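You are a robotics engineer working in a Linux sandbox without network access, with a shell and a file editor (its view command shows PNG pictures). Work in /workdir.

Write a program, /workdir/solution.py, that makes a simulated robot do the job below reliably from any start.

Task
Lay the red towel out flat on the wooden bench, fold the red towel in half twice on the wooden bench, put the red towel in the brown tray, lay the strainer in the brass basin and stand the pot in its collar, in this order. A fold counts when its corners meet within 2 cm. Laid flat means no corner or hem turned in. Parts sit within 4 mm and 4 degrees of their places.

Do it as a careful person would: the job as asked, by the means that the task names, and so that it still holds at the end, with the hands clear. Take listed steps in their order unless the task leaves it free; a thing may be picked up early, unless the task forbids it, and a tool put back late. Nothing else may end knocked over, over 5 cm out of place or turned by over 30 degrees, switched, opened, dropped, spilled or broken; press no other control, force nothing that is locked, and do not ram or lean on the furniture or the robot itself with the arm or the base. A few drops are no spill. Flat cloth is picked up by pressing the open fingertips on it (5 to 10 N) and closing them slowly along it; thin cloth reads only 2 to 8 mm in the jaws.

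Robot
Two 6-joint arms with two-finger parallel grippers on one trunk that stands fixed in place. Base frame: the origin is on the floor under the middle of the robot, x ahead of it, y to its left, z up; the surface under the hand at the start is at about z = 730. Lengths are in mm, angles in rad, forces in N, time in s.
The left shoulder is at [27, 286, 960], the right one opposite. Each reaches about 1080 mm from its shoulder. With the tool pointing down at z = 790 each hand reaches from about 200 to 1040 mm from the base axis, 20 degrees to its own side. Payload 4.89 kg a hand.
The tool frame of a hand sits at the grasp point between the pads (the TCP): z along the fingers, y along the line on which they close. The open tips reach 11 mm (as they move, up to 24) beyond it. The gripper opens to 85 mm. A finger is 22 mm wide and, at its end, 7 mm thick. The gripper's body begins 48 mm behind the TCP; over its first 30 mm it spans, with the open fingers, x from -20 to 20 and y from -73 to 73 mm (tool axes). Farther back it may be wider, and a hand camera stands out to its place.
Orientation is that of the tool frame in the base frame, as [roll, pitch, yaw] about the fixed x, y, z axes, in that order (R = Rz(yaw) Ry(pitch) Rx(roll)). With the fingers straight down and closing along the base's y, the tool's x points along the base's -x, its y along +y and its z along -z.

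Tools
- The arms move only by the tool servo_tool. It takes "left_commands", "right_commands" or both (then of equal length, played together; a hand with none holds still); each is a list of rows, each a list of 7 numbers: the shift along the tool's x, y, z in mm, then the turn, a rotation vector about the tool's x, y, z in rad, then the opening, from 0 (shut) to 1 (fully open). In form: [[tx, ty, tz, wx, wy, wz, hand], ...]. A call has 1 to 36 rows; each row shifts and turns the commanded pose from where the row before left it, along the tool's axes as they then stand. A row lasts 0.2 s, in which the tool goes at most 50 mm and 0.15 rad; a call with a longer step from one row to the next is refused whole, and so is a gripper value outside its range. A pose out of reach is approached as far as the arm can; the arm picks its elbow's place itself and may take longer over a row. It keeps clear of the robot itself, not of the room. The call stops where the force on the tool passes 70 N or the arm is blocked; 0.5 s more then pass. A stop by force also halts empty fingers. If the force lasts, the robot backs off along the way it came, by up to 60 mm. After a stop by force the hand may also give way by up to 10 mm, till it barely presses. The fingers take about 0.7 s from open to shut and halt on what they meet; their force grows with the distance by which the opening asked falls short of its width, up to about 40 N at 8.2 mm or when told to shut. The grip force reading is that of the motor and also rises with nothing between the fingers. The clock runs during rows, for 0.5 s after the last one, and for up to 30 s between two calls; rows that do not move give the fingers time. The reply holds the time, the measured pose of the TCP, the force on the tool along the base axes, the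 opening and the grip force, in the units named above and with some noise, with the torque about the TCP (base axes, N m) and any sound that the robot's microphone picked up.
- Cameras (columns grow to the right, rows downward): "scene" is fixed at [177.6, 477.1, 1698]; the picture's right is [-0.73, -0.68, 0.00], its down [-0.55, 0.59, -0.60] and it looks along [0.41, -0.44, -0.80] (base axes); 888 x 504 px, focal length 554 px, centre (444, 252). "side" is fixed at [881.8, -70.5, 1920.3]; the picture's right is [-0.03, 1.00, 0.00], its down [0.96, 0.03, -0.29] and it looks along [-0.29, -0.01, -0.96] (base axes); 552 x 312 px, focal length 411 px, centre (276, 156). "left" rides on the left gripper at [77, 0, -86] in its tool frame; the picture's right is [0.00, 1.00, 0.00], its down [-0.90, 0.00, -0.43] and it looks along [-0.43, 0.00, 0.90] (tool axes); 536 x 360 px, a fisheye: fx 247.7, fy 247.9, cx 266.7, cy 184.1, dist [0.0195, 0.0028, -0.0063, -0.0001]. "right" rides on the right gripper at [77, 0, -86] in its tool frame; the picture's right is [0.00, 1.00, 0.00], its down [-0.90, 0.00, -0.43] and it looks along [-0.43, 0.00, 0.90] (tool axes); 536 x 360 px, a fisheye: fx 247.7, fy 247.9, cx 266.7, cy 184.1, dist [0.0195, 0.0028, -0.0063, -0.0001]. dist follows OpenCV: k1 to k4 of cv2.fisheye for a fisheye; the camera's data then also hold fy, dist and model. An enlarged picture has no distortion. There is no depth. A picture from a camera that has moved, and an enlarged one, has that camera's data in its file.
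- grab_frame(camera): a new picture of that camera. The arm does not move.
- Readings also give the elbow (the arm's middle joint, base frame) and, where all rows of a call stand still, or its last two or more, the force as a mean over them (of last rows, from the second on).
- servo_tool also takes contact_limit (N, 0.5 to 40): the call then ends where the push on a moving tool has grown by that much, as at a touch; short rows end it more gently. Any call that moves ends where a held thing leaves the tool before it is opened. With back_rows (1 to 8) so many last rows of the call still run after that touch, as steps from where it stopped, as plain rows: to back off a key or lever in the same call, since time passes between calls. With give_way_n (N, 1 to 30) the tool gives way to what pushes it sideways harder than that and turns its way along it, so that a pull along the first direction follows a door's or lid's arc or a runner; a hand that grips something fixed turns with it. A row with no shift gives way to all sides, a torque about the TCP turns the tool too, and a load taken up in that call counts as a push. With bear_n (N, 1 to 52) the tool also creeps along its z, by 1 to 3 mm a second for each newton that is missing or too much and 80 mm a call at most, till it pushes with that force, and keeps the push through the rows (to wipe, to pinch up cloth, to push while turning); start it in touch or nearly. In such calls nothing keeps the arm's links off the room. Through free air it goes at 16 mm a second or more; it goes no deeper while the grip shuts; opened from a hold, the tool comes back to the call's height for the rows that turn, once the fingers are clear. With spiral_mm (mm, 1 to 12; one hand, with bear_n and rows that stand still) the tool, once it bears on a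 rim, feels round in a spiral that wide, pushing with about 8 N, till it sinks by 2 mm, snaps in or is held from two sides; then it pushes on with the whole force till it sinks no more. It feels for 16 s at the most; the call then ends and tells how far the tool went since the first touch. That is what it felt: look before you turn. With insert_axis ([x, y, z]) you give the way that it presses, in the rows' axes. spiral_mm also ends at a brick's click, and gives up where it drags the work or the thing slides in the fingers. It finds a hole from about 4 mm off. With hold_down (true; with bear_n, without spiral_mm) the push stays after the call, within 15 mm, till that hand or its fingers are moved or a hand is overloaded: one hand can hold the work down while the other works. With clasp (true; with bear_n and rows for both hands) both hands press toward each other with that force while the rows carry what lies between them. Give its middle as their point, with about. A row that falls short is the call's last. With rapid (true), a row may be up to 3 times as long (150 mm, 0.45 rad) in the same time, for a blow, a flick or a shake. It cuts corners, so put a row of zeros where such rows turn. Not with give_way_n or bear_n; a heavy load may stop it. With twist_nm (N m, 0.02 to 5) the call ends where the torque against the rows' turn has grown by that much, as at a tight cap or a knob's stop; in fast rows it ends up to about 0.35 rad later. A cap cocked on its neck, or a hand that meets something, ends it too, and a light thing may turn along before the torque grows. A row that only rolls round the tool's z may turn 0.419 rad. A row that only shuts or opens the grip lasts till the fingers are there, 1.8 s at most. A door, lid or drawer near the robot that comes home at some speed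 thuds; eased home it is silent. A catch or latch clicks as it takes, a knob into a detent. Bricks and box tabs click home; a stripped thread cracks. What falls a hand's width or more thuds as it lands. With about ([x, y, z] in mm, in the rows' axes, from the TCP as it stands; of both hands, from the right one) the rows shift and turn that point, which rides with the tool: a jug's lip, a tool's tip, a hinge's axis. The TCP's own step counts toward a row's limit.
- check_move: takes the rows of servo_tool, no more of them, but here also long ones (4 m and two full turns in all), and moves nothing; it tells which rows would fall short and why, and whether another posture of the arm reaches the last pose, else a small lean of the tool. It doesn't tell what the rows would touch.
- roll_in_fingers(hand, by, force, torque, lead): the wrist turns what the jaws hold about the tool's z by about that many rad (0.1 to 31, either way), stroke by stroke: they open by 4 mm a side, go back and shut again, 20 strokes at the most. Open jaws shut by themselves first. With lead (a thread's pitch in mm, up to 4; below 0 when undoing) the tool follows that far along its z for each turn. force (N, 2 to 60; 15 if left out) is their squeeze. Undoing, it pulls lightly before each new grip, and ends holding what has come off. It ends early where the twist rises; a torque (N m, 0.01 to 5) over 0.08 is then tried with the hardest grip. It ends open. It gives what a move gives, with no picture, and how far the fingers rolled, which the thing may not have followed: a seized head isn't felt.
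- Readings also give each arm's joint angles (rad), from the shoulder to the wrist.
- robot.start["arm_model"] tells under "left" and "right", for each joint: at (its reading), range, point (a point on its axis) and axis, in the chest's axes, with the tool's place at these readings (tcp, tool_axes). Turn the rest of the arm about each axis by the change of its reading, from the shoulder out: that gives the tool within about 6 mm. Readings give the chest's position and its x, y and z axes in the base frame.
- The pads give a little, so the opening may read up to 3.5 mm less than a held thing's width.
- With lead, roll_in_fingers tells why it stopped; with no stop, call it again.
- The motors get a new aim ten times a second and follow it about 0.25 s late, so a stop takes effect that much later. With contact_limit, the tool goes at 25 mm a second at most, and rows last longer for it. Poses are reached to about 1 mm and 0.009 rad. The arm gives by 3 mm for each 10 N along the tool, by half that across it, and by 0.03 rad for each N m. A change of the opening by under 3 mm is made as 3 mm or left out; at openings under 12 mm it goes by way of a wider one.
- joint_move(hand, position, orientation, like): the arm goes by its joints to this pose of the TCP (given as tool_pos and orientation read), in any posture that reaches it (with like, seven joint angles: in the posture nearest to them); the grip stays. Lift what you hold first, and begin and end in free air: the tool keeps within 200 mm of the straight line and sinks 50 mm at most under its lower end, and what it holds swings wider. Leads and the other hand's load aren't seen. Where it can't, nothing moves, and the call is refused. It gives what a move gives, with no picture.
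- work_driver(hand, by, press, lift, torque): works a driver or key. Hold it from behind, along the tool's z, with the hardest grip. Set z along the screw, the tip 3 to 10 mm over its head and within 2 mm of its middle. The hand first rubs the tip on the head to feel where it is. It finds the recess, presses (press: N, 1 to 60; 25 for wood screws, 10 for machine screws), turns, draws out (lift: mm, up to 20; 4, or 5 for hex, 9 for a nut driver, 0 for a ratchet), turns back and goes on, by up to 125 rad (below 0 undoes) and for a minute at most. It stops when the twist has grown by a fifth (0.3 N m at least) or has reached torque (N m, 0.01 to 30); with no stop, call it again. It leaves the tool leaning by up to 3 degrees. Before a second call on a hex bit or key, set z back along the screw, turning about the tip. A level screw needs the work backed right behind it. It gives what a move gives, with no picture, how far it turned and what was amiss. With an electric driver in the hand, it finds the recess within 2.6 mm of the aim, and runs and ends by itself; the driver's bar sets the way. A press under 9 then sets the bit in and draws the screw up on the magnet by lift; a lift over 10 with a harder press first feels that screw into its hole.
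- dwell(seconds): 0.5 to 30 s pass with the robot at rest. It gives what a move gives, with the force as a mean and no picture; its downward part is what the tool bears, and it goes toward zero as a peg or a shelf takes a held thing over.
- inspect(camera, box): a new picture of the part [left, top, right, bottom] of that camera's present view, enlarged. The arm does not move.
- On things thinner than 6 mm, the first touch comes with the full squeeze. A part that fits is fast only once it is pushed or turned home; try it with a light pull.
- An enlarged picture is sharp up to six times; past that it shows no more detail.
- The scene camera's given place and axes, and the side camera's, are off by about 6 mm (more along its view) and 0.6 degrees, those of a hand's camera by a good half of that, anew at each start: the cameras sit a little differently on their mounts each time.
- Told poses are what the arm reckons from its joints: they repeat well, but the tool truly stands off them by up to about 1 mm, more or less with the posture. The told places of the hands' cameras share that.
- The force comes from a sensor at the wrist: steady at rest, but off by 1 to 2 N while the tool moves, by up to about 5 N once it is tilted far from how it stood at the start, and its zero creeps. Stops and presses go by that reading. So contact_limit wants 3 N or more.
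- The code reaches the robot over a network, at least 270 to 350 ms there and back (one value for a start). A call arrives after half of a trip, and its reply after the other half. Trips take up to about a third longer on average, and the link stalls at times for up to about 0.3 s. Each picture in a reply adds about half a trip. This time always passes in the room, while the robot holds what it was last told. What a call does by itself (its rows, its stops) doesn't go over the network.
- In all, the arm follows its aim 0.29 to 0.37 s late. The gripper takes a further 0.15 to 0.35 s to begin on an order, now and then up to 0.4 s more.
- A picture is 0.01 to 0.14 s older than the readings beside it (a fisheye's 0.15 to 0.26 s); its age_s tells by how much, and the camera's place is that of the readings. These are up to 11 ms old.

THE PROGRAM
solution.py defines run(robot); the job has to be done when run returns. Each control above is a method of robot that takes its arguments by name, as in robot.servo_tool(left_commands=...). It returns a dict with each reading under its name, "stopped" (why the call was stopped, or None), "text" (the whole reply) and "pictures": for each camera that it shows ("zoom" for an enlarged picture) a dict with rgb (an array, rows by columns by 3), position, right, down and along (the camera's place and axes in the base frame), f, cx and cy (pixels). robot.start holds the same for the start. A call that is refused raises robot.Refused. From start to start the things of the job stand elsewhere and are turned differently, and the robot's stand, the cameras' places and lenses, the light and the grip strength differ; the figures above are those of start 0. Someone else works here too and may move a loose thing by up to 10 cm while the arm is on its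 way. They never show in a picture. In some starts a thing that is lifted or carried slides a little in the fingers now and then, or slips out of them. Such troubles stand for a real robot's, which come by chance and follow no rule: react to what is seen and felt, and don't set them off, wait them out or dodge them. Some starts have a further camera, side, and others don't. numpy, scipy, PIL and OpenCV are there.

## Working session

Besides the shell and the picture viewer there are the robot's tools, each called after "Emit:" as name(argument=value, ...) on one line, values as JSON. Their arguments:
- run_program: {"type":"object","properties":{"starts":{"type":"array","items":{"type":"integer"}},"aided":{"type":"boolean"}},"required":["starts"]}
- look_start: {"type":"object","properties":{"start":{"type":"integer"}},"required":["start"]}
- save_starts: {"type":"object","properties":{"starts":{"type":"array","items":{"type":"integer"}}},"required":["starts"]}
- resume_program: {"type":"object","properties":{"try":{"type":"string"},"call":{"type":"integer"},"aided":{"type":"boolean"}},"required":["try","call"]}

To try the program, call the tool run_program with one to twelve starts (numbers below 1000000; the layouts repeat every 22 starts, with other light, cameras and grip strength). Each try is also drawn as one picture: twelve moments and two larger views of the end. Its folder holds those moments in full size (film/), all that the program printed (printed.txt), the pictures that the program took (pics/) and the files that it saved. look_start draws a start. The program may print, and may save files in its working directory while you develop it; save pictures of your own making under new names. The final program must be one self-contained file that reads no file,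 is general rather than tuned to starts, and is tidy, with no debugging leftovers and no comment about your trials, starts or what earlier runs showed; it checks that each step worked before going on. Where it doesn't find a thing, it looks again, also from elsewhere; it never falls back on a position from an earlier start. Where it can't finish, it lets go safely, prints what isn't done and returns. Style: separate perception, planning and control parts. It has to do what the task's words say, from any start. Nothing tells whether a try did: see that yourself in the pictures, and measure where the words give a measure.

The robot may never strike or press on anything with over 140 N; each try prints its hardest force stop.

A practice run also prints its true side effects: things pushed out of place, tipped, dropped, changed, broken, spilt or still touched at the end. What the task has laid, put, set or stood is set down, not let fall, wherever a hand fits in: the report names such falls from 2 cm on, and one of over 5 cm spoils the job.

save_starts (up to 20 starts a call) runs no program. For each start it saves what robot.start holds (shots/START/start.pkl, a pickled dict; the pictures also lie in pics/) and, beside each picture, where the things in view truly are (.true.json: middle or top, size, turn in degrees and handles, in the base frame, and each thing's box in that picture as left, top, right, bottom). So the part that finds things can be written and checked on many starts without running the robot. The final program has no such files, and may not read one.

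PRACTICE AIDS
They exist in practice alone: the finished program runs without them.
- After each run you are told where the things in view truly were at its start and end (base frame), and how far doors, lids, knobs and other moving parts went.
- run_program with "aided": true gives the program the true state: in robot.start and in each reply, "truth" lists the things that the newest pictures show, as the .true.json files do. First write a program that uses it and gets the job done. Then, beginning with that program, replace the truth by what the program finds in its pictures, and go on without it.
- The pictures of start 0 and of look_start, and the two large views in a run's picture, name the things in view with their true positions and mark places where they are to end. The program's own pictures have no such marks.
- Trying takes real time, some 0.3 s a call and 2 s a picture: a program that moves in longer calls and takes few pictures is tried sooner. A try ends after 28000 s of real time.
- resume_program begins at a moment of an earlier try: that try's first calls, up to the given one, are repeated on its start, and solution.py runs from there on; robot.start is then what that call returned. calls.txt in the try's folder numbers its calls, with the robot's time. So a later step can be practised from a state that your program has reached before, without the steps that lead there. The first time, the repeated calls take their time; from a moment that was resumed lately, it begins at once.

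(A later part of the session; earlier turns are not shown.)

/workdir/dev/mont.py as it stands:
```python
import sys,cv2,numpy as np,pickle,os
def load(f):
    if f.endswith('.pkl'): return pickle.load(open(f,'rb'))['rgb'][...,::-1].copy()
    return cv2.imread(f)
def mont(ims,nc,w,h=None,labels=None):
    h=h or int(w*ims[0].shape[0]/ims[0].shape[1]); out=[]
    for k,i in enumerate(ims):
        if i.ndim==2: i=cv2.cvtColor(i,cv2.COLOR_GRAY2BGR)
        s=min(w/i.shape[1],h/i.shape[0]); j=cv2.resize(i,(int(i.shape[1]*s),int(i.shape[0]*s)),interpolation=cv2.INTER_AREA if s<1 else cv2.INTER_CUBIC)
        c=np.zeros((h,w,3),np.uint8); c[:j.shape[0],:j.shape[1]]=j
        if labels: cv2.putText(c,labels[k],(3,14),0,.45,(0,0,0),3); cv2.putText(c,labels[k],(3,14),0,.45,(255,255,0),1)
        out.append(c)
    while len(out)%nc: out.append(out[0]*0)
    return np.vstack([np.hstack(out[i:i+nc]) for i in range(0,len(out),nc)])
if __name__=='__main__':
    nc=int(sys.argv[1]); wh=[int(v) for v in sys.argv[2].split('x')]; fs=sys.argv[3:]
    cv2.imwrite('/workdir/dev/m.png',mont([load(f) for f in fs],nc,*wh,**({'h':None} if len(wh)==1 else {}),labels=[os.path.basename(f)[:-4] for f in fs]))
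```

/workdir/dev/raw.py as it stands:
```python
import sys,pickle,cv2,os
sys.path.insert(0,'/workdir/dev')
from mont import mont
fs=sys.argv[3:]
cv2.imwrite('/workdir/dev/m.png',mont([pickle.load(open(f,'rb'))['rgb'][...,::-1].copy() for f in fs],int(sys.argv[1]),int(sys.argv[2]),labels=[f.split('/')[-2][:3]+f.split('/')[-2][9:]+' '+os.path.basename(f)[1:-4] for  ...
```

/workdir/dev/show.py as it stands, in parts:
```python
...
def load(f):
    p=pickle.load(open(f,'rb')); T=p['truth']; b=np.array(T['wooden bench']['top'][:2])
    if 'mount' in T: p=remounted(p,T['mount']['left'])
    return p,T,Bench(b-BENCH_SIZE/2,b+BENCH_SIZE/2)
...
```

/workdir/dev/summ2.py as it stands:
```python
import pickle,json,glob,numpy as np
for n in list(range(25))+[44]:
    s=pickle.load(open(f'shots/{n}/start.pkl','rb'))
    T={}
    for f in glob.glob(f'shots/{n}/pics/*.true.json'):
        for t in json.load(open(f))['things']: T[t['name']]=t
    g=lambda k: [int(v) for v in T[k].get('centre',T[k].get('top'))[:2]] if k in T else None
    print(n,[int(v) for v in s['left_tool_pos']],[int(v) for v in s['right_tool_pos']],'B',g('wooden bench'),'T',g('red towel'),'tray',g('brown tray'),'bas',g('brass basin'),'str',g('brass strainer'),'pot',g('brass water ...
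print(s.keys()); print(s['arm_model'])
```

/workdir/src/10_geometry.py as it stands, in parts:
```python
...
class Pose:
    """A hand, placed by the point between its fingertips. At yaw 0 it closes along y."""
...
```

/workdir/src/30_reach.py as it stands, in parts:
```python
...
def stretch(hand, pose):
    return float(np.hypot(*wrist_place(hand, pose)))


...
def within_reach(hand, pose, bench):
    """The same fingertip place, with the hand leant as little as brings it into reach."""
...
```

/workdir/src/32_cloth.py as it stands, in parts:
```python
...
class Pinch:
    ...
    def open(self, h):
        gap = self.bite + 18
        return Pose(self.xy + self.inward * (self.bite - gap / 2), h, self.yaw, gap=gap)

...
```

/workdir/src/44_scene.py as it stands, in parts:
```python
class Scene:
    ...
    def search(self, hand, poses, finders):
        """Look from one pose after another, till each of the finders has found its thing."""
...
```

Emit:
run_program(starts=[132,133,134,135,136,137,138,139,140,141,142,143], aided=true)

```text
start 132: the program ran to its end; ended at 449 s after 145 calls; force stops 0; side effects: none; picture: runs/048_start132/film.png
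truly, at the start (base frame, mm): red towel middle [654.0, 334.0, 752.0], its own corners [[706.0, 233.0, 731.0], [629.0, 354.0, 731.0], [566.0, 313.0, 731.0], [742.0, 354.0, 731.0]], 20% lying open; wooden bench top [728.0, -120.0, 730.0], turned 90.0 degrees; towel tray top [451.0, -402.0, 735.0], turned -88.0 degrees; brass basin middle [680.0, -301.0, 755.0], turned -90.0 degrees; brass strainer middle [707.0, -528.0, 744.0], turned 36.0 degrees; brass water pot middle [827.0, -356.0, 783.0], turned 158.0 degrees; reed mat middle [728.0, -385.0, 732.0], turned -90.0 degrees; brown tray middle [451.0, -402.0, 741.0], turned -88.0 degrees
truly, at the end (base frame, mm): red towel middle [575.0, 57.0, 732.0], its own corners [[711.0, -160.0, 731.0], [707.0, 237.0, 746.0], [445.0, 250.0, 731.0], [425.0, -124.0, 732.0]], 96% lying open; wooden bench top [728.0, -120.0, 730.0], turned 90.0 degrees; towel tray top [451.0, -402.0, 735.0], turned -88.0 degrees; brass basin middle [680.0, -301.0, 755.0], turned -90.0 degrees; brass strainer middle [707.0, -528.0, 744.0], turned 36.0 degrees; brass water pot middle [827.0, -356.0, 783.0], turned 158.0 degrees; brown tray middle [451.0, -402.0, 741.0], turned -88.0 degrees; reed mat middle [728.0, -385.0, 732.0], turned -90.0 degrees
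EXC Trouble('the towel would not go as it should')

start 133: the program ran to its end; ended at 571 s after 164 calls; force stops 0; side effects: none; picture: runs/048_start133/film.png
truly, at the start (base frame, mm): red towel middle [614.0, 175.0, 750.0], its own corners [[720.0, 119.0, 731.0], [576.0, 183.0, 731.0], [566.0, 117.0, 733.0], [693.0, 232.0, 731.0]], 21% lying open; wooden bench top [728.0, -270.0, 730.0], turned 90.0 degrees; towel tray top [455.0, -458.0, 735.0], turned -96.0 degrees; brass basin middle [698.0, -500.0, 755.0], turned -78.0 degrees; brass strainer middle [823.0, -710.0, 744.0], turned -58.0 degrees; brass water pot middle [838.0, -556.0, 783.0], turned -78.0 degrees; brown tray middle [455.0, -458.0, 741.0], turned -96.0 degrees
truly, at the end (base frame, mm): red towel middle [589.0, 50.0, 732.0], its own corners [[724.0, 257.0, 731.0], [734.0, -144.0, 732.0], [448.0, -150.0, 736.0], [454.0, 231.0, 745.0]], 97% lying open; wooden bench top [728.0, -270.0, 730.0], turned 90.0 degrees; towel tray top [455.0, -458.0, 735.0], turned -96.0 degrees; brass basin middle [698.0, -500.0, 755.0], turned -78.0 degrees; brass strainer middle [823.0, -710.0, 744.0], turned -58.0 degrees; brass water pot middle [838.0, -556.0, 783.0], turned -78.0 degrees; brown tray middle [455.0, -458.0, 741.0], turned -96.0 degrees
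EXC Trouble('the towel would not go as it should')

start 134: the program ran to its end; ended at 548 s after 161 calls; force stops 1, the hardest at 70 N; side effects: none; picture: runs/048_start134/film.png
truly, at the start (base frame, mm): red towel middle [581.0, 140.0, 752.0], its own corners [[664.0, 48.0, 731.0], [549.0, 151.0, 733.0], [505.0, 90.0, 731.0], [643.0, 190.0, 731.0]], 20% lying open; wooden bench top [678.0, -270.0, 730.0], turned 90.0 degrees; towel tray top [416.0, -580.0, 735.0], turned -85.0 degrees; brass basin middle [656.0, -464.0, 755.0], turned -90.0 degrees; brass strainer middle [655.0, -636.0, 744.0], turned -90.0 degrees; brass water pot middle [812.0, -636.0, 783.0], turned -158.0 degrees; brown tray middle [416.0, -580.0, 741.0], turned -85.0 degrees
truly, at the end (base frame, mm): red towel middle [587.0, 9.0, 732.0], its own corners [[780.0, -149.0, 740.0], [423.0, -87.0, 739.0], [398.0, 167.0, 741.0], [779.0, 112.0, 731.0]], 96% lying open; wooden bench top [678.0, -270.0, 730.0], turned 90.0 degrees; towel tray top [430.0, -585.0, 735.0], turned -88.0 degrees; brass basin middle [656.0, -464.0, 755.0], turned -90.0 degrees; brass strainer middle [655.0, -636.0, 744.0], turned -90.0 degrees; brass water pot middle [812.0, -636.0, 783.0], turned -158.0 degrees
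EXC Trouble('the towel would not go as it should')

start 135: the program ran to its end; ended at 568 s after 167 calls; force stops 0; side effects: none; picture: runs/048_start135/film.png
truly, at the start (base frame, mm): red towel middle [548.0, 148.0, 754.0], its own corners [[661.0, 100.0, 731.0], [511.0, 152.0, 732.0], [493.0, 77.0, 731.0], [599.0, 225.0, 731.0]], 20% lying open; wooden bench top [678.0, -270.0, 730.0], turned 90.0 degrees; towel tray top [410.0, -521.0, 735.0], turned -92.0 degrees; brass basin middle [643.0, -453.0, 755.0], turned -80.0 degrees; brass strainer middle [672.0, -623.0, 744.0], turned -80.0 degrees; brass water pot middle [804.0, -517.0, 783.0], turned -36.0 degrees; brown tray middle [410.0, -521.0, 741.0], turned -92.0 degrees; reed mat middle [705.0, -527.0, 732.0], turned -80.0 degrees
truly, at the end (base frame, mm): red towel middle [566.0, 64.0, 732.0], its own corners [[430.0, -144.0, 731.0], [455.0, 206.0, 734.0], [696.0, 280.0, 734.0], [720.0, -129.0, 741.0]], 96% lying open; wooden bench top [678.0, -270.0, 730.0], turned 90.0 degrees; towel tray top [410.0, -521.0, 735.0], turned -92.0 degrees; brass basin middle [643.0, -453.0, 755.0], turned -80.0 degrees; brass strainer middle [672.0, -623.0, 744.0], turned -80.0 degrees; brass water pot middle [804.0, -517.0, 783.0], turned -36.0 degrees; brown tray middle [410.0, -521.0, 741.0], turned -92.0 degrees
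EXC Trouble('the towel would not go as it should')

start 136: the program ran to its end; ended at 396 s after 125 calls; force stops 0; side effects: none; picture: runs/048_start136/film.png
truly, at the start (base frame, mm): red towel middle [759.0, 406.0, 752.0], its own corners [[857.0, 356.0, 731.0], [729.0, 414.0, 731.0], [708.0, 335.0, 731.0], [822.0, 490.0, 731.0]], 21% lying open; wooden bench top [828.0, -20.0, 730.0], turned 90.0 degrees; towel tray top [549.0, -268.0, 735.0], turned -92.0 degrees; brass basin middle [783.0, -236.0, 755.0], turned -86.0 degrees; brass strainer middle [791.0, -408.0, 744.0], turned -86.0 degrees; brass water pot middle [932.0, -419.0, 783.0], turned -165.0 degrees; brown tray middle [549.0, -268.0, 741.0], turned -92.0 degrees; reed mat middle [836.0, -317.0, 732.0], turned -86.0 degrees
truly, at the end (base frame, mm): red towel middle [555.0, -282.0, 746.0], its own corners [[617.0, -205.0, 747.0], [614.0, -207.0, 736.0], [621.0, -193.0, 741.0], [622.0, -216.0, 736.0]], 23% lying open; wooden bench top [828.0, -20.0, 730.0], turned 90.0 degrees; towel tray top [549.0, -268.0, 735.0], turned -92.0 degrees; brass basin middle [783.0, -236.0, 755.0], turned -86.0 degrees; brass strainer middle [791.0, -408.0, 744.0], turned -86.0 degrees; brass water pot middle [932.0, -419.0, 783.0], turned -165.0 degrees; brown tray middle [549.0, -268.0, 741.0], turned -92.0 degrees; reed mat middle [836.0, -317.0, 732.0], turned -86.0 degrees
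EXC Trouble('the towel would not go as it should')

start 137: the program ran to its end; ended at 622 s after 177 calls; force stops 0; side effects: none; picture: runs/048_start137/film.png
truly, at the start (base frame, mm): red towel middle [515.0, 289.0, 749.0], its own corners [[575.0, 185.0, 731.0], [491.0, 306.0, 733.0], [421.0, 238.0, 731.0], [623.0, 323.0, 731.0]], 22% lying open; wooden bench top [628.0, -170.0, 730.0], turned 90.0 degrees; towel tray top [355.0, -435.0, 735.0], turned -87.0 degrees; brass basin middle [586.0, -349.0, 755.0], turned -90.0 degrees; brass strainer middle [646.0, -577.0, 744.0], turned 117.0 degrees; brass water pot middle [743.0, -405.0, 783.0], turned 146.0 degrees; reed mat middle [634.0, -433.0, 732.0], turned -90.0 degrees; brown tray middle [355.0, -435.0, 741.0], turned -87.0 degrees
truly, at the end (base frame, mm): red towel middle [559.0, 56.0, 732.0], its own corners [[698.0, 263.0, 731.0], [703.0, -135.0, 739.0], [437.0, -145.0, 752.0], [448.0, 212.0, 732.0]], 96% lying open; wooden bench top [628.0, -170.0, 730.0], turned 90.0 degrees; towel tray top [355.0, -435.0, 735.0], turned -87.0 degrees; brass basin middle [586.0, -349.0, 755.0], turned -90.0 degrees; brass strainer middle [646.0, -577.0, 744.0], turned 117.0 degrees; brass water pot middle [743.0, -405.0, 783.0], turned 146.0 degrees; brown tray middle [355.0, -435.0, 741.0], turned -87.0 degrees; reed mat middle [634.0, -433.0, 732.0], turned -90.0 degrees
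EXC Trouble('the towel would not go as it should')

start 138: the program ran to its end; ended at 591 s after 177 calls; force stops 0; side effects: none; picture: runs/048_start138/film.png
truly, at the start (base frame, mm): red towel middle [550.0, 152.0, 754.0], its own corners [[662.0, 118.0, 731.0], [517.0, 151.0, 731.0], [504.0, 60.0, 731.0], [590.0, 235.0, 731.0]], 21% lying open; wooden bench top [678.0, -270.0, 730.0], turned 90.0 degrees; towel tray top [420.0, -506.0, 735.0], turned -89.0 degrees; brass basin middle [657.0, -364.0, 755.0], turned 4.0 degrees; brass strainer middle [648.0, -606.0, 744.0], turned -87.0 degrees; brass water pot middle [810.0, -588.0, 783.0], turned -93.0 degrees; brown tray middle [420.0, -506.0, 741.0], turned -89.0 degrees
truly, at the end (base frame, mm): red towel middle [608.0, -81.0, 734.0], its own corners [[662.0, -186.0, 749.0], [657.0, -173.0, 746.0], [671.0, -183.0, 741.0], [662.0, -186.0, 731.0]], 26% lying open; wooden bench top [678.0, -270.0, 730.0], turned 90.0 degrees; towel tray top [420.0, -506.0, 735.0], turned -89.0 degrees; brass basin middle [657.0, -364.0, 755.0], turned 4.0 degrees; brass strainer middle [648.0, -606.0, 744.0], turned -87.0 degrees; brass water pot middle [810.0, -588.0, 783.0], turned -93.0 degrees; brown tray middle [420.0, -506.0, 741.0], turned -89.0 degrees; reed mat middle [694.0, -516.0, 732.0], turned -87.0 degrees
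EXC Trouble('the towel would not go as it should')

start 139: the program ran to its end; ended at 543 s after 166 calls; force stops 0; side effects: none; picture: runs/048_start139/film.png
truly, at the start (base frame, mm): red towel middle [537.0, 93.0, 750.0], its own corners [[608.0, -2.0, 731.0], [509.0, 106.0, 731.0], [470.0, 49.0, 731.0], [627.0, 148.0, 731.0]], 23% lying open; wooden bench top [628.0, -370.0, 730.0], turned 90.0 degrees; towel tray top [343.0, -623.0, 735.0], turned -91.0 degrees; brass basin middle [590.0, -547.0, 755.0], turned -86.0 degrees; brass strainer middle [601.0, -719.0, 744.0], turned -86.0 degrees; brass water pot middle [723.0, -694.0, 783.0], turned -177.0 degrees; brown tray middle [343.0, -623.0, 741.0], turned -91.0 degrees; reed mat middle [645.0, -627.0, 732.0], turned -86.0 degrees
truly, at the end (base frame, mm): red towel middle [655.0, 121.0, 735.0], its own corners [[721.0, 201.0, 744.0], [725.0, 223.0, 732.0], [727.0, 222.0, 731.0], [722.0, 211.0, 731.0]], 26% lying open; wooden bench top [628.0, -370.0, 730.0], turned 90.0 degrees; towel tray top [343.0, -623.0, 735.0], turned -91.0 degrees; brass basin middle [590.0, -547.0, 755.0], turned -86.0 degrees; brass strainer middle [601.0, -719.0, 744.0], turned -86.0 degrees; brass water pot middle [723.0, -694.0, 783.0], turned -177.0 degrees; reed mat middle [645.0, -627.0, 732.0], turned -86.0 degrees; brown tray middle [343.0, -623.0, 741.0], turned -91.0 degrees
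EXC Trouble('the towel would not go as it should')

start 140: the program ran to its end; ended at 402 s after 128 calls; force stops 0; side effects: none; picture: runs/048_start140/film.png
truly, at the start (base frame, mm): red towel middle [627.0, 179.0, 750.0], its own corners [[725.0, 110.0, 731.0], [591.0, 185.0, 731.0], [567.0, 113.0, 731.0], [698.0, 250.0, 731.0]], 22% lying open; wooden bench top [678.0, -270.0, 730.0], turned 90.0 degrees; towel tray top [400.0, -517.0, 735.0], turned -91.0 degrees; brass basin middle [622.0, -408.0, 755.0], turned -179.0 degrees; brass strainer middle [714.0, -660.0, 744.0], turned -8.0 degrees; brass water pot middle [820.0, -514.0, 781.0], turned 123.0 degrees; reed mat middle [678.0, -535.0, 732.0], turned -90.0 degrees; brown tray middle [400.0, -517.0, 741.0], turned -91.0 degrees
truly, at the end (base frame, mm): red towel middle [512.0, 41.0, 734.0], its own corners [[592.0, 239.0, 740.0], [562.0, -161.0, 740.0], [574.0, -157.0, 751.0], [555.0, 227.0, 734.0]], 49% lying open; wooden bench top [678.0, -270.0, 730.0], turned 90.0 degrees; towel tray top [400.0, -517.0, 735.0], turned -91.0 degrees; brass basin middle [622.0, -408.0, 755.0], turned -179.0 degrees; brass strainer middle [714.0, -660.0, 744.0], turned -8.0 degrees; brass water pot middle [820.0, -514.0, 781.0], turned 123.0 degrees; brown tray middle [400.0, -517.0, 741.0], turned -91.0 degrees; reed mat middle [678.0, -535.0, 732.0], turned -90.0 degrees
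EXC Trouble('the towel would not go as it should')

start 141: the program ran to its end; ended at 599 s after 176 calls; force stops 0; side effects: none; picture: runs/048_start141/film.png
truly, at the start (base frame, mm): red towel middle [589.0, 153.0, 752.0], its own corners [[663.0, 59.0, 731.0], [564.0, 172.0, 733.0], [507.0, 108.0, 731.0], [685.0, 178.0, 731.0]], 20% lying open; wooden bench top [728.0, -270.0, 730.0], turned 90.0 degrees; towel tray top [451.0, -518.0, 735.0], turned -92.0 degrees; brass basin middle [705.0, -394.0, 755.0], turned -30.0 degrees; brass strainer middle [690.0, -613.0, 744.0], turned -91.0 degrees; brass water pot middle [826.0, -633.0, 783.0], turned -2.0 degrees; brown tray middle [451.0, -518.0, 741.0], turned -92.0 degrees; reed mat middle [728.0, -535.0, 732.0], turned -90.0 degrees
truly, at the end (base frame, mm): red towel middle [527.0, 23.0, 736.0], its own corners [[671.0, -25.0, 738.0], [446.0, 222.0, 749.0], [659.0, 52.0, 755.0], [447.0, -178.0, 739.0]], 46% lying open; wooden bench top [728.0, -270.0, 730.0], turned 90.0 degrees; towel tray top [451.0, -518.0, 735.0], turned -92.0 degrees; brass basin middle [705.0, -394.0, 755.0], turned -30.0 degrees; brass strainer middle [690.0, -613.0, 744.0], turned -91.0 degrees; brass water pot middle [826.0, -633.0, 783.0], turned -2.0 degrees; brown tray middle [451.0, -518.0, 741.0], turned -92.0 degrees; reed mat middle [728.0, -535.0, 732.0], turned -90.0 degrees
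EXC Trouble('the towel would not go as it should')

start 142: the program ran to its end; ended at 391 s after 124 calls; force stops 0; side effects: gamchha is still touched; picture: runs/048_start142/film.png
truly, at the start (base frame, mm): red towel middle [560.0, 224.0, 750.0], its own corners [[678.0, 197.0, 731.0], [531.0, 227.0, 731.0], [512.0, 123.0, 731.0], [642.0, 304.0, 731.0]], 23% lying open; wooden bench top [678.0, -170.0, 730.0], turned 90.0 degrees; towel tray top [404.0, -455.0, 735.0], turned -88.0 degrees; brass basin middle [641.0, -263.0, 754.0], turned -62.0 degrees; brass strainer middle [698.0, -571.0, 744.0], turned 106.0 degrees; brass water pot middle [798.0, -407.0, 783.0], turned 74.0 degrees; reed mat middle [678.0, -435.0, 732.0], turned -90.0 degrees; brown tray middle [404.0, -455.0, 741.0], turned -88.0 degrees
truly, at the end (base frame, mm): red towel middle [375.0, -429.0, 822.0], its own corners [[361.0, -456.0, 736.0], [346.0, -431.0, 745.0], [354.0, -496.0, 739.0], [349.0, -484.0, 737.0]], 11% lying open; wooden bench top [678.0, -170.0, 730.0], turned 90.0 degrees; towel tray top [404.0, -455.0, 735.0], turned -88.0 degrees; brass basin middle [641.0, -263.0, 754.0], turned -62.0 degrees; brass strainer middle [698.0, -571.0, 744.0], turned 106.0 degrees; brass water pot middle [798.0, -407.0, 783.0], turned 74.0 degrees; brown tray middle [404.0, -455.0, 741.0], turned -88.0 degrees; reed mat middle [678.0, -435.0, 732.0], turned -90.0 degrees
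EXC Trouble('a pose was out of reach')

start 143: the program ran to its end; ended at 560 s after 162 calls; force stops 0; side effects: none; picture: runs/048_start143/film.png
truly, at the start (base frame, mm): red towel middle [530.0, 144.0, 754.0], its own corners [[632.0, 108.0, 731.0], [500.0, 148.0, 732.0], [485.0, 63.0, 731.0], [608.0, 206.0, 731.0]], 19% lying open; wooden bench top [678.0, -320.0, 730.0], turned 90.0 degrees; towel tray top [418.0, -618.0, 735.0], turned -90.0 degrees; brass basin middle [637.0, -505.0, 755.0], turned -93.0 degrees; brass strainer middle [643.0, -744.0, 744.0], turned 63.0 degrees; brass water pot middle [758.0, -595.0, 783.0], turned -93.0 degrees; reed mat middle [681.0, -591.0, 732.0], turned -93.0 degrees; brown tray middle [418.0, -618.0, 741.0], turned -90.0 degrees
truly, at the end (base frame, mm): red towel middle [434.0, -615.0, 753.0], its own corners [[461.0, -712.0, 738.0], [489.0, -675.0, 739.0], [445.0, -676.0, 740.0], [450.0, -648.0, 736.0]], 19% lying open; wooden bench top [678.0, -320.0, 730.0], turned 90.0 degrees; towel tray top [418.0, -618.0, 735.0], turned -90.0 degrees; brass basin middle [637.0, -505.0, 755.0], turned -93.0 degrees; brass strainer middle [643.0, -744.0, 744.0], turned 63.0 degrees; brass water pot middle [758.0, -595.0, 783.0], turned -93.0 degrees; brown tray middle [418.0, -618.0, 741.0], turned -90.0 degrees; reed mat middle [681.0, -591.0, 732.0], turned -93.0 degrees
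```

```bash
cd /workdir; cat > dev/tl.py <<'E'
import sys,re,glob
for d in sys.argv[1:]:
    out=[]; n=0
    for l in open(d+'/log.txt'):
        l=l.strip()
        if l.startswith('pic '): n=l.split()[1]
        elif l.startswith('== ') and not l.startswith(('== find','== cal','== recover','== curls')): out.append(l[3:].upper()[:4])
        elif l.startswith('!! '): out.append('<<'+l[3:60]+'>>')
        elif l.startswith('-- read_sheet'):
            s,f=eval(l[14:].replace('np.float64','float')); out.append(f'p{n}:{int(s*100)}'+('' if f is None else '['+' '.join(f"{a}{'FLNR'[int((b+45)%360//90)] if abs((b+45)%90-45)<22 else ['fl','nl','nr','fr'][int(b%360//90)]}{'' if c else '_'}" for a,b,c in f[:4])+']'))
        elif l.startswith('-- corner_h'): out.append('H'+','.join(re.findall(r'\d+',l)))
        elif l.startswith('-- is_folded'): out.append(f'p{n}:'+re.sub(r'np\.\w+\(|array\(|[()]|np\.| ','',l[13:]))
    print(d[5:],' '.join(out)); print()
E
python3 dev/tl.py runs/048_*
```

```text
048_start132 p7:20 TRAI p8:32 TRAI p9:41 SPRE p10:59 SPRE p11:100[19nl] STRO p12:100[] SPRE p13:99[16nl] STRO p14:99[] H2,9,0,1 FOLD STRO p17:1,True_,[302.,212.],0.509,0.004 FOLD STRO p18:2,True_,[157.,211.],0.266,0.013 STOW p21:2,False,[184.,198.],0.265,0.101 p21:26 TRAI <<trail a pose was out of reach>> p23:15 TRAI p24:39 SPRE p25:50 SPRE

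048_start133 p7:22 TRAI p8:39 TRAI p9:43 TRAI p10:61 SPRE p11:88[74N 72nl 51N 38N] STRO p12:94[61N 33N 16L 15N] STRO p13:101[9fl_] H9,0,0,3 FOLD <<fold stopped in row 12 (right hand): the held thing left >> p16:50 SPRE p17:88[69F_ 59F_ 53F_ 50F_] STRO p18:89[69F_ 57F_ 53F_ 47F_] SPRE p19:89[40R_ 40R_ 40R_ 40R_] STRO p20:90[50R_ 50R_ 49R_ 48R_] SPRE p21:91[55nr 52R 51R 51R] STRO p22:97[51nr 33nr 15R] STRO p23:102[] H2,0,6,1 FOLD STRO p26:1,True_,[310.,218.],0.525,0.005 FOLD STRO p27:2,False_,[161.,220.],0.268,0.242 p27:27 TRAI p28:53 SPRE

048_start134 p7:19 TRAI p8:40 SPRE p9:70 SPRE p10:81[84L_ 70L_ 70nl 12fl] STRO p11:78[85L_ 74fl 71L 8fl] SPRE p12:80[85L 67L 61fl 25nr] STRO p13:84[64L 52fl 47fl 12nl] SPRE p14:85[83L 63fl 36nl 35fl] STRO p15:92[66L 53fl 20fl] STRO p16:99[29L 12L] STRO p17:101[] H3,5,0,5 FOLD STRO p20:1,True_,[308.,215.],0.518,0.006 FOLD STRO p21:2,True_,[170.,216.],0.274,0.047 STOW p24:2,False,[325.,313.],0.456,0.317 p24:46 TRAI <<trail stopped in row 10 (right hand): the force on the to>> p25:47 TRAI p26:37 SPRE p27:52 SPRE

048_start135 p7:21 TRAI p8:54 TRAI p9:46 SPRE p10:63 SPRE p11:102[] H0,4,1,4 FOLD STRO p14:1,True_,[308.,224.],0.538,0.005 FOLD STRO p15:2,False_,[167.,230.],0.282,0.327 p15:28 TRAI p16:40 TRAI <<trail the cloth was not caught>> p17:40 TRAI p18:46 SPRE p19:76[96nr 94nl 45fl 31N] STRO p20:87[72N 67nl 40fl 30F] STRO p21:91[72N 60nl 27nl] STRO p22:94[53nl 20nl 13nl 10nl] STRO p23:95[47L_ 35L_ 32nl 20L_] SPRE p24:102[13nr 9fl_] STRO p25:102[10fl_] H3,0,11,11 STRO p28:102[32fl_] H4,0,11,14 SPRE

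048_start136 p9:22 TRAI p10:47 TRAI p11:52 SPRE p12:60 SPRE p13:98[16nl 12fr_ 7nl] STRO p14:99[12fr_] H0,4,6,0 SPRE p17:99[25nr] STRO p18:100[] H0,9,0,11 FOLD STRO p21:1,True_,[300.,213.],0.514,0.001 FOLD STRO p22:2,True_,[152.,218.],0.256,0.03 STOW p25:2,False,[191.,238.],0.324,0.034 p25:32 TRAI <<trail a pose was out of reach>> p26:32 TRAI <<trail a pose was out of reach>> p27:32 TRAI <<trail a pose was out of reach>> p28:32 TRAI <<trail a pose was out of reach>>

048_start137 p7:22 TRAI p8:28 SPRE p9:52 SPRE p10:91[26L 24nr] STRO p11:97[] SPRE p12:92[21nl 20N 15N 7N] STRO p13:94[19nl 7fr_] STRO p14:97[14nl] STRO p15:96[17nl] SPRE p16:96[20nr 15fl 13nl] STRO p17:97[] H4,7,1,0 FOLD STRO p20:1,False_,[296.,202.],0.458,0.046 p20:46 SPRE p21:46 SPRE p22:46 SPRE p23:49 SPRE p24:93[34F_ 22F_ 16nl 10F_] STRO p25:94[34F_ 22F_ 10F_] SPRE p26:94[26fl_ 23nr 7nl] STRO p27:97[24fl_ 14nr] STRO p28:97[24fl_ 13nr] SPRE

048_start138 p7:21 TRAI p8:38 TRAI p9:44 SPRE p10:98[16nr 15fl_] STRO p11:99[15fl_] H0,5,1,3 SPRE p14:97[27nl] STRO p15:98[8nl] STRO p16:98[8nl] H3,15,6,0 STRO p19:99[9nl] H3,10,6,0 FOLD STRO p22:1,True_,[303.,214.],0.506,0.018 FOLD STRO p23:2,True_,[158.,212.],0.263,0.043 STOW p26:2,False,[202.,217.],0.298,0.109 p26:30 TRAI p27:20 TRAI p28:46 SPRE p29:85[60N 58nr 39N 31N] STRO p30:96[16nl 11fr_ 9N 8fl_] STRO p31:97[11fr_ 9fl_ 8nl 8N] H0,1,22,0 STRO p34:97[8fl_ 8nl 8N 7N] H2,2,5,0 FOLD STRO p37:1,True_,[297.,209.],0.503,0.003 FOLD STRO

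048_start139 p7:24 TRAI p8:46 SPRE p9:68 SPRE p10:99[43nr 10N 8fl_] STRO p11:101[10nr] STRO p12:101[] H56,0,52,50 STRO p15:28 p16:28 TRAI p17:54 SPRE p18:81[43L 43fl 42fl 30F] STRO p19:79 p20:79 SPRE p21:100[15nr 11fl_ 7nl] STRO p22:101[12fl_] H3,5,7,0 SPRE p25:100[15nl] STRO p26:99[15L_ 12L_ 10L_ 8nl] H1,10,10,0 SPRE p29:101[17nr 10nl 8fl_] STRO p30:102[7fl_] H6,0,10,3 FOLD STRO <<stroke stopped in row 3 (left hand): the held thing left >> <<fold stopped in row 3 (left hand): the held thing left th>> p33:1,True_,[307.,216.],0.525,0.002 FOLD STRO

048_start140 p7:22 TRAI p8:51 SPRE <<spread the cloth was not caught>> p9:50 SPRE <<spread the cloth was not caught>> p10:50 TRAI p11:45 SPRE p12:46 SPRE p13:100[] H10,9,0,11 FOLD STRO p16:1,True_,[306.,230.],0.532,0.005 FOLD STRO p17:2,False,[190.,232.],0.284,0.289 p17:28 TRAI p18:32 TRAI p19:44 SPRE p20:52 SPRE

048_start141 p7:21 TRAI p8:35 TRAI p9:39 SPRE p10:81[110N 69N 37N 25fr] STRO p11:81[109N 72N 37N 27F_] SPRE p12:94[22nr 14nl 13N 12N] STRO p13:97[24N 21N 9R_ 8N] SPRE p14:101[36nr 8fl_] STRO p15:103[10nr 7fl_] STRO p16:104[10nr 8fl_] H15,9,3,0 STRO p19:104[12nr 8fl_] H5,7,1,0 SPRE p22:102[28nl 9fr] STRO p23:103[] H0,11,10,3 STRO p26:103[11nl] H0,5,10,3 FOLD STRO p29:1,True_,[305.,230.],0.552,0.004 FOLD STRO p30:2,False_,[163.,228.],0.285,0.192 p30:28 TRAI p31:26 TRAI p32:40 SPRE p33:55 SPRE

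048_start142 p7:23 TRAI p8:49 SPRE p9:57 TRAI p10:33 TRAI p11:49 SPRE p12:85[55nl 48nl 45fl_ 35L_] STRO p13:86[49fl_ 47L_ 45nl 35L_] SPRE p14:102[] H19,4,4,0 STRO p17:102[] H13,4,7,0 FOLD STRO p20:1,True_,[305.,217.],0.525,0.002 FOLD STRO p21:2,True_,[171.,230.],0.282,0.013 STOW p24:2,False,[183.,236.],0.308,0.055 p24:31 TRAI <<trail a pose was out of reach>> <<recover a pose was out of reach>>

048_start143 p7:20 TRAI p8:41 SPRE p9:68 SPRE p10:88[39L_ 38L_ 37L_ 36L_] SPRE p11:90[53nl 38L_ 38L_ 37L_] STRO p12:90[39L 39L_ 36L_ 36L_] STRO p13:91[38L_ 38L_ 38L 38L_] SPRE p14:90[34fl_ 30L_ 28L_ 28L_] STRO p15:90[39fl_ 31L_ 30L_ 28L_] SPRE p16:90[53nl 38L_ 38L_ 37L_] STRO p17:91[38L 38nl 37L 34L] SPRE p18:91[35fl_ 27L_ 25L_ 21nr] STRO p19:92[39fl_ 27L_ 25L_ 22L_] SPRE p20:91[52nl 38L 35L 27L] STRO p21:95[41nl 20nl] STRO p22:98[] H2,10,0,7 FOLD STRO p25:1,True_,[302.,207.],0.477,0.037 FOLD STRO p26:2,True_,[161.,209.],0.259,0.032 STOW p29:2,True_,[179.,227.],0.274,0.068
```

```bash
cd /workdir && cat > dev/fl.py <<'E'
import sys,re,glob,numpy as np
from itertools import combinations
for d in sys.argv[1:]:
    K=None; flat=None
    for l in open(d+'/log.txt'):
        if l.startswith('pic '):
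            m=re.search(r'\[\[.*\]\]',l); n=l.split()[1]; rest=l[m.end():].split() if m else ''
            if m: K=np.array(eval(m.group(0)))
        if l.startswith('-- corner_h'): flat=K; fr=rest
        if l.startswith('-- is_folded'):
            t=int(l[14]); ok='True' in l
            if t==1:
                mv=np.linalg.norm((K-flat)[:,:2],axis=1)>150; far=flat[:,0]>flat[:,0].mean()
                idx=[np.flatnonzero(m) for m in (~mv&far, mv&far, mv&~far, ~mv&~far)]
                if min(map(len,idx))==0: print(d[5:],n,'odd',K.tolist()); continue
                idx=[i[0] for i in idx]; u=flat[idx[0]]-flat[idx[1]]+flat[idx[3]]-flat[idx[2]]; u=u[:2]/np.linalg.norm(u[:2]); v=np.array([u[1],-u[0]])*np.sign(u[1])
                R=np.array([[*v,0],[*u,0],[0,0,1]]); Q=K[idx]@R.T
                print(d[14:],'p'+n,ok,'flat',fr,(flat[idx,2]-730).tolist(),'dir',int(np.sign(u[1])),'L1=K%d'%idx[0],'far',(Q[1]-Q[0]).round().astype(int).tolist(),'near',(Q[2]-Q[3]).round().astype(int).tolist(),'basemove',((K-flat)[idx][[0,3]]@R.T)[:,:2].round().astype(int).tolist())
            else:
                Q=K[idx]@R.T
                print('      p'+n,ok,(Q[1:]-Q[0]).round().astype(int).tolist(),'planar %.0f 3d %.0f'%(max(np.linalg.norm((a-b)[:2]) for a,b in combinations(K,2)),max(np.linalg.norm(a-b) for a,b in combinations(K,2))))
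E
python3 dev/fl.py runs/048_*; python3 dev/raw.py 4 450 runs/048_start132/p021* runs/048_start136/p025* runs/048_start138/p026* runs/048_start143/p029* runs/048_start139/p013* runs/048_start139/p014* runs/048_start139/p015* runs/048_start137/p020*
```

```text
132 p17 True flat ['0.97', '749.0'] [1, 9, 19, 3] dir -1 L1=K1 far [4, -3, 1] near [17, 4, 3] basemove [[3, -1], [-1, 0]]
      p18 True [[7, 0, 2], [5, -7, 16], [-8, -9, 22]] planar 17 3d 27
      p21 False [[46, -1, 0], [47, 20, 1], [47, 20, 3]] planar 51 3d 51
133 p26 True flat ['0.99', '747.0'] [17, 10, 13, 11] dir -1 L1=K0 far [3, -5, -2] near [14, 24, -7] basemove [[3, 5], [-3, 9]]
      p27 False [[6, -6, -1], [11, 8, 5], [-136, -117, 13]] planar 193 3d 193
134 p20 True flat ['0.99', '742.0'] [1, 9, 1, 1] dir -1 L1=K2 far [7, -1, 6] near [14, 20, 13] basemove [[2, 0], [-2, -5]]
      p21 True [[10, 0, 1], [5, 3, 5], [-152, -151, 14]] planar 221 3d 222
      p24 False [[-7, -340, -4], [-11, -336, -2], [-120, -137, 0]] planar 340 3d 340
135 p14 True flat ['0.98', '743.0'] [1, 1, 12, 1] dir -1 L1=K2 far [-4, 11, 12] near [9, 25, 0] basemove [[5, -9], [3, 2]]
      p15 False [[-1, 14, 9], [-2, 20, 17], [-145, -105, 7]] planar 190 3d 190
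136 p21 True flat ['0.99', '746.0'] [3, 1, 1, 13] dir 1 L1=K1 far [1, 1, 16] near [14, 0, 16] basemove [[13, 4], [1, 9]]
      p22 True [[2, 0, 7], [0, 7, 6], [-16, -1, 10]] planar 18 3d 19
      p25 False [[3, 2, 11], [8, -9, 0], [7, 14, 5]] planar 23 3d 24
137 p20 False flat ['1.0', '745.0'] [3, 5, 15, 8] dir -1 L1=K2 far [-18, 4, 23] near [16, -23, 13] basemove [[6, 2], [8, 3]]
138 p22 True flat ['0.99', '748.0'] [3, 1, 18, 13] dir -1 L1=K3 far [8, -10, 10] near [23, -12, -8] basemove [[-2, -1], [-8, 1]]
      p23 True [[8, -7, 8], [-2, -18, 13], [-9, -2, 11]] planar 18 3d 22
      p26 False [[3, 9, 2], [7, 16, 0], [-7, 39, 8]] planar 39 3d 40
138 p37 True flat ['0.96', '743.0'] [4, 1, 13, 6] dir -1 L1=K3 far [10, -10, 13] near [7, 3, -2] basemove [[4, 3], [-4, -4]]
139 p33 True flat ['1.0', '745.0'] [1, 12, 1, 15] dir 1 L1=K3 far [6, 2, 5] near [10, 11, 11] basemove [[0, 12], [-1, 3]]
140 p16 True flat ['1.0', '744.0'] [1, 7, 9, 12] dir -1 L1=K0 far [3, 12, 7] near [14, 24, -5] basemove [[4, -9], [-4, 5]]
      p17 False [[3, 13, 8], [3, 14, 13], [-167, -124, 9]] planar 219 3d 219
141 p29 True flat ['0.99', '745.0'] [15, 1, 7, 2] dir -1 L1=K1 far [1, 27, 4] near [10, 16, 23] basemove [[8, 1], [0, 13]]
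      p30 False [[3, 26, 5], [-1, 29, 5], [-138, -103, 8]] planar 191 3d 191
142 p20 True flat ['0.98', '743.0'] [10, 2, 13, 13] dir -1 L1=K1 far [2, 16, -1] near [13, 5, -1] basemove [[18, -1], [7, 10]]
      p21 True [[2, 18, 0], [-2, 16, 10], [1, 17, 13]] planar 18 3d 21
      p24 False [[24, -4, -10], [7, 32, -9], [24, 48, 5]] planar 54 3d 54
143 p25 True flat ['0.99', '749.0'] [1, 13, 19, 3] dir -1 L1=K3 far [13, -10, 0] near [34, 14, -2] basemove [[-3, 16], [-6, -7]]
      p26 True [[11, 0, 6], [-15, 2, 8], [-9, -4, 16]] planar 26 3d 26
      p29 True [[-7, 28, 4], [37, 29, 3], [7, 65, 2]] planar 65 3d 65
```

View /workdir/dev/m.png

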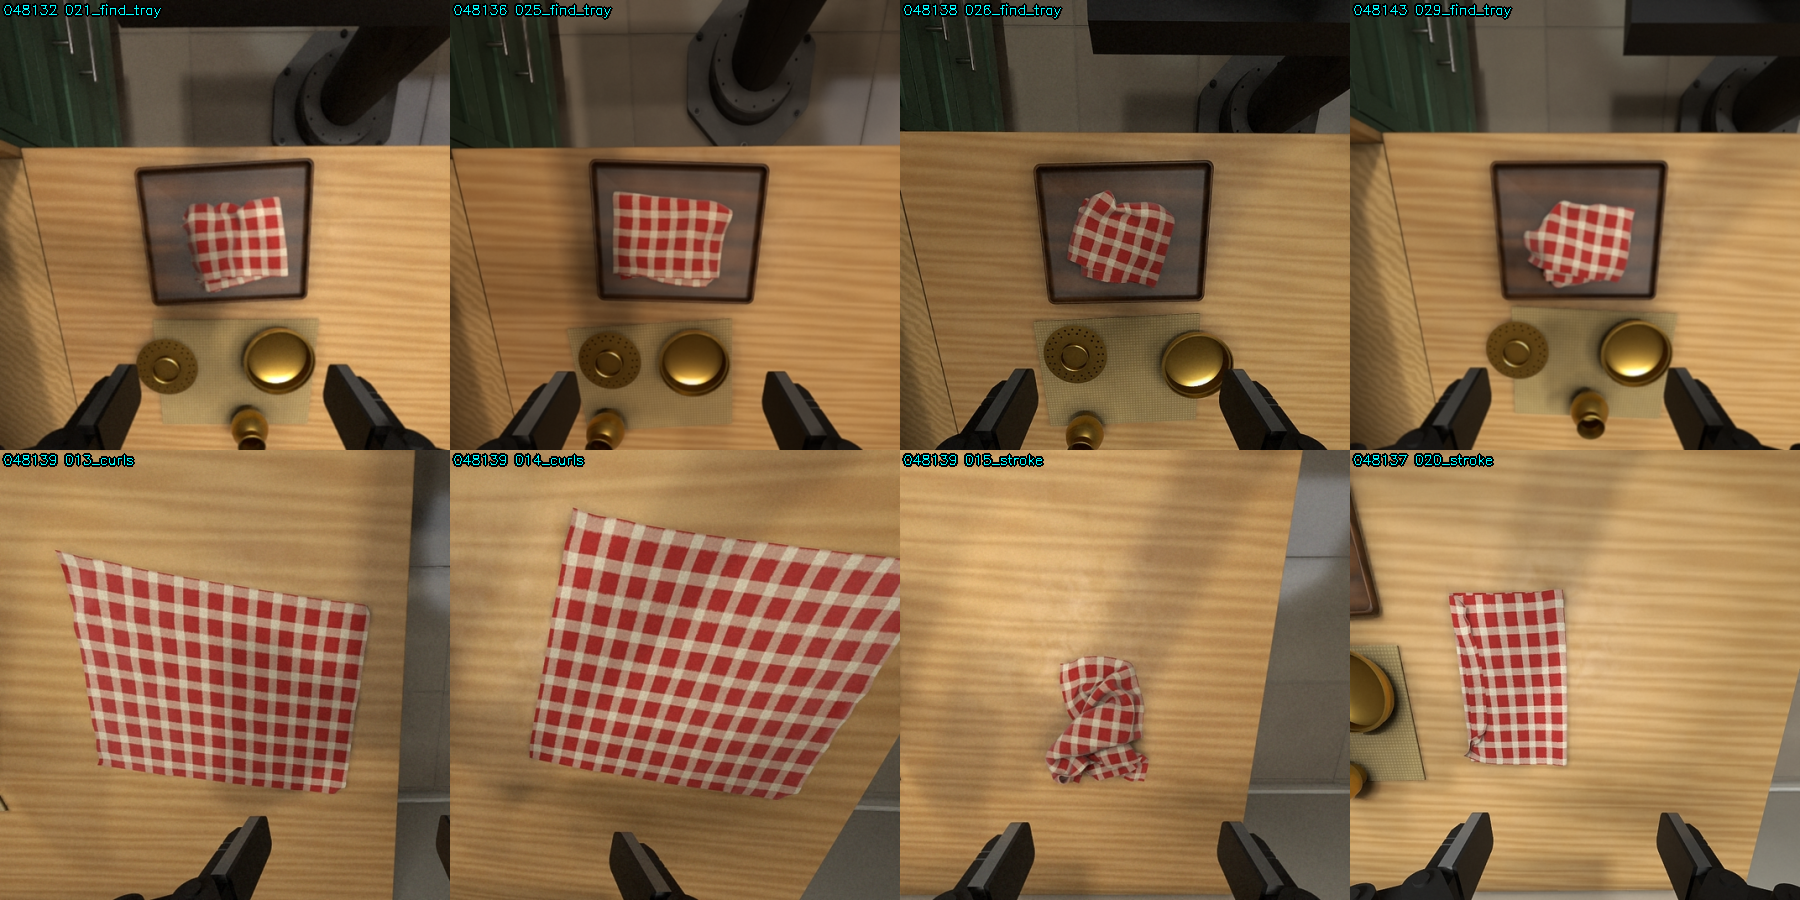

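```bash
cd /workdir && python3 dev/summ2.py | head -22 | cut -c1-170; python3 - <<'E'
exec(open('/workdir/dev/show.py').read().split("def draw")[0])
import json
rows={}
for f in glob.glob('/workdir/shots/*/pics/*scene.true.json'):
    s=int(f.split('/')[3]); T=json.load(open(f)); T=T if isinstance(T,list) else T.get('things',T)
    t=[x for x in T if x['name']=='brown tray']
    if t: rows.setdefault(s%22,[]).append(t[0]['centre'][:2])
for k in sorted(rows):
    c=np.array(min(rows[k],key=lambda c:c[1])); out=[]
    for off,h,lean in (((35,105),20,(0,0)),((35,105),20,(-.6,0)),((-35,105),20,(.6,0)),((-35,105),20,(0,0)),((75,105),150,(0,0))):
        p=within_reach('left',Pose(c+off,h,-np.pi/2,lean,0.),None); out.append((np.round(p.lean,2).tolist(),int(stretch('left',p))))
    print(k,c,len(rows[k]),*out)
E
```

```text
0 [581, 152, 1004] [378, -630, 1019] B [728, -120] T [654, 333] tray [451, -402] bas [680, -301] str [707, -528] pot [827, -356] [0, 0, 0]
1 [546, 123, 984] [517, -431, 1087] B [728, -270] T [614, 176] tray [455, -458] bas [698, -500] str [824, -709] pot [838, -556] [0, 0, 0]
2 [607, 106, 1036] [321, -707, 1010] B [678, -270] T [581, 140] tray [416, -580] bas [656, -464] str [655, -636] pot [812, -636] [0, 0, 0]
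3 [555, 77, 1066] [341, -701, 1014] B [678, -270] T [548, 148] tray [410, -521] bas [643, -453] str [672, -623] pot [804, -517] [0, 0, 0]
4 [506, 313, 1089] [686, -211, 1012] B [828, -20] T [759, 406] tray [549, -268] bas [783, -236] str [791, -408] pot [932, -419] [0, 0, 0]
5 [585, 176, 1055] [649, -371, 1038] B [628, -170] T [515, 289] tray [355, -435] bas [586, -349] str [646, -577] pot [743, -405] [0, 0, 0]
6 [551, 100, 1006] [368, -703, 1028] B [678, -270] T [550, 152] tray [420, -506] bas [657, -364] str [648, -606] pot [810, -588] [0, 0, 0]
7 [472, -35, 1002] [479, -543, 1020] B [628, -370] T [537, 93] tray [343, -623] bas [590, -547] str [601, -719] pot [723, -694] [0, 0, 0]
8 [589, 121, 1065] [570, -498, 1009] B [678, -270] T [627, 179] tray [401, -517] bas [622, -408] str [714, -660] pot [821, -514] [0, 0, 9]
9 [643, 70, 990] [339, -694, 1033] B [728, -270] T [589, 153] tray [451, -518] bas [705, -394] str [690, -613] pot [826, -633] [0, 0, 0]
10 [523, 199, 1073] [511, -353, 1072] B [678, -170] T [560, 224] tray [404, -455] bas [641, -263] str [698, -571] pot [798, -407] [5, 0, 0]
11 [557, 48, 1050] [340, -741, 1001] B [678, -320] T [530, 144] tray [418, -618] bas [637, -505] str [643, -744] pot [758, -595] [0, 0, 0]
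12 [559, 36, 1020] [331, -728, 985] B [728, -320] T [595, 97] tray [456, -517] bas [679, -539] str [680, -711] pot [834, -720] [0, 0, 0]
13 [560, -18, 1005] [416, -858, 989] B [678, -320] T [591, 122] tray [399, -509] bas [655, -453] str [634, -756] pot [774, -618] [0, 4, 0]
14 [473, -39, 1008] [318, -734, 986] B [628, -320] T [494, 95] tray [362, -573] bas [592, -478] str [586, -686] pot [744, -608] [0, 0, 0]
15 [557, 55, 1023] [642, -479, 1052] B [678, -270] T [558, 185] tray [399, -504] bas [629, -437] str [658, -650] pot [813, -542] [0, 0, 13]
16 [649, 132, 1001] [635, -390, 1091] B [678, -170] T [547, 225] tray [419, -445] bas [645, -373] str [640, -529] pot [827, -474] [0, 0, 13]
17 [557, 60, 1027] [555, -477, 1075] B [728, -270] T [575, 161] tray [453, -531] bas [701, -401] str [707, -705] pot [872, -617] [0, 4, 11]
18 [560, 0, 1078] [536, -592, 1004] B [628, -270] T [496, 198] tray [374, -524] bas [606, -479] str [604, -651] pot [742, -665] [0, 0, 0]
19 [560, 30, 1076] [162, -778, 1003] B [678, -370] T [622, 61] tray [391, -663] bas [657, -512] str [628, -723] pot [787, -681] [0, 0, 0]
20 [645, 37, 1013] [611, -520, 1066] B [628, -320] T [521, 123] tray [371, -543] bas [591, -486] str [617, -677] pot [779, -635] [0, 0, 13]
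21 [550, 105, 1055] [351, -681, 984] B [728, -220] T [590, 205] tray [448, -450] bas [704, -419] str [717, -655] pot [860, -576] [0, 0, 0]
0 [ 451. -402.] 3 ([0, 0], 725) ([-0.55, -0.08], 796) ([0.6, 0.0], 638) ([0, 0], 691) ([0, 0], 767)
1 [ 455. -458.] 2 ([0, 0], 776) ([-0.48, -0.19], 804) ([0.6, 0.0], 693) ([0, 0], 744) ([0.03, -0.04], 801)
2 [ 416. -580.] 2 ([0.1, -0.23], 804) ([-0.39, -0.5], 803) ([0.6, 0.0], 803) ([0.05, -0.14], 803) ([0.17, -0.36], 797)
3 [ 410. -521.] 1 ([0.02, -0.05], 798) ([-0.44, -0.33], 793) ([0.6, 0.0], 744) ([0, 0], 785) ([0.09, -0.18], 793)
4 [ 549. -268.] 1 ([0, 0], 674) ([-0.6, 0.0], 796) ([0.6, 0.0], 552) ([0, 0], 629) ([0, 0], 724)
5 [ 355. -435.] 1 ([0, 0], 710) ([-0.6, 0.0], 790) ([0.6, 0.0], 648) ([0, 0], 684) ([0, 0], 748)
6 [ 420. -506.] 1 ([0, 0], 803) ([-0.46, -0.28], 798) ([0.6, 0.0], 731) ([0, 0], 774) ([0.07, -0.13], 798)
7 [ 343. -623.] 1 ([0.11, -0.33], 795) ([-0.43, -0.55], 800) ([0.65, -0.17], 798) ([0.06, -0.24], 797) ([0.16, -0.42], 796)
8 [ 401. -517.] 1 ([0.02, -0.05], 791) ([-0.46, -0.28], 797) ([0.6, 0.0], 738) ([0, 0], 778) ([0.07, -0.13], 799)
9 [ 451. -518.] 1 ([0.05, -0.09], 800) ([-0.41, -0.36], 801) ([0.6, 0.0], 751) ([0, 0], 797) ([0.12, -0.22], 796)
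10 [ 404. -455.] 1 ([0, 0], 749) ([-0.54, -0.12], 797) ([0.6, 0.0], 677) ([0, 0], 720) ([0, 0], 788)
11 [ 418. -618.] 1 ([0.17, -0.41], 796) ([-0.34, -0.67], 803) ([0.69, -0.2], 799) ([0.1, -0.28], 803) ([0.23, -0.5], 799)
12 [ 456. -517.] 1 ([0.05, -0.09], 802) ([-0.41, -0.36], 803) ([0.6, 0.0], 751) ([0, 0], 798) ([0.12, -0.22], 798)
13 [ 399. -509.] 1 ([0, 0], 796) ([-0.48, -0.24], 801) ([0.6, 0.0], 730) ([0, 0], 770) ([0.07, -0.13], 791)
14 [ 362. -573.] 1 ([0.05, -0.14], 802) ([-0.46, -0.38], 803) ([0.6, 0.0], 787) ([0.03, -0.1], 792) ([0.12, -0.28], 793)
15 [ 399. -504.] 1 ([0, 0], 792) ([-0.48, -0.24], 797) ([0.6, 0.0], 725) ([0, 0], 765) ([0.05, -0.09], 800)
16 [ 419. -445.] 1 ([0, 0], 747) ([-0.53, -0.12], 797) ([0.6, 0.0], 671) ([0, 0], 717) ([0, 0], 787)
17 [ 453. -531.] 1 ([0.07, -0.13], 800) ([-0.39, -0.4], 802) ([0.6, 0.0], 764) ([0.02, -0.05], 797) ([0.15, -0.26], 795)
18 [ 374. -524.] 1 ([0, 0], 800) ([-0.49, -0.25], 801) ([0.6, 0.0], 740) ([0, 0], 775) ([0.06, -0.14], 793)
19 [ 391. -663.] 1 ([0.21, -0.56], 802) ([-0.31, -1.02], 804) ([0.81, -0.49], 802) ([0.14, -0.48], 796) ([0.27, -0.65], 802)
20 [ 371. -543.] 1 ([0.02, -0.05], 803) ([-0.48, -0.29], 804) ([0.6, 0.0], 758) ([0, 0], 793) ([0.08, -0.18], 796)
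21 [ 448. -450.] 1 ([0, 0], 765) ([-0.48, -0.19], 793) ([0.6, 0.0], 684) ([0, 0], 733) ([0.03, -0.04], 791)
```

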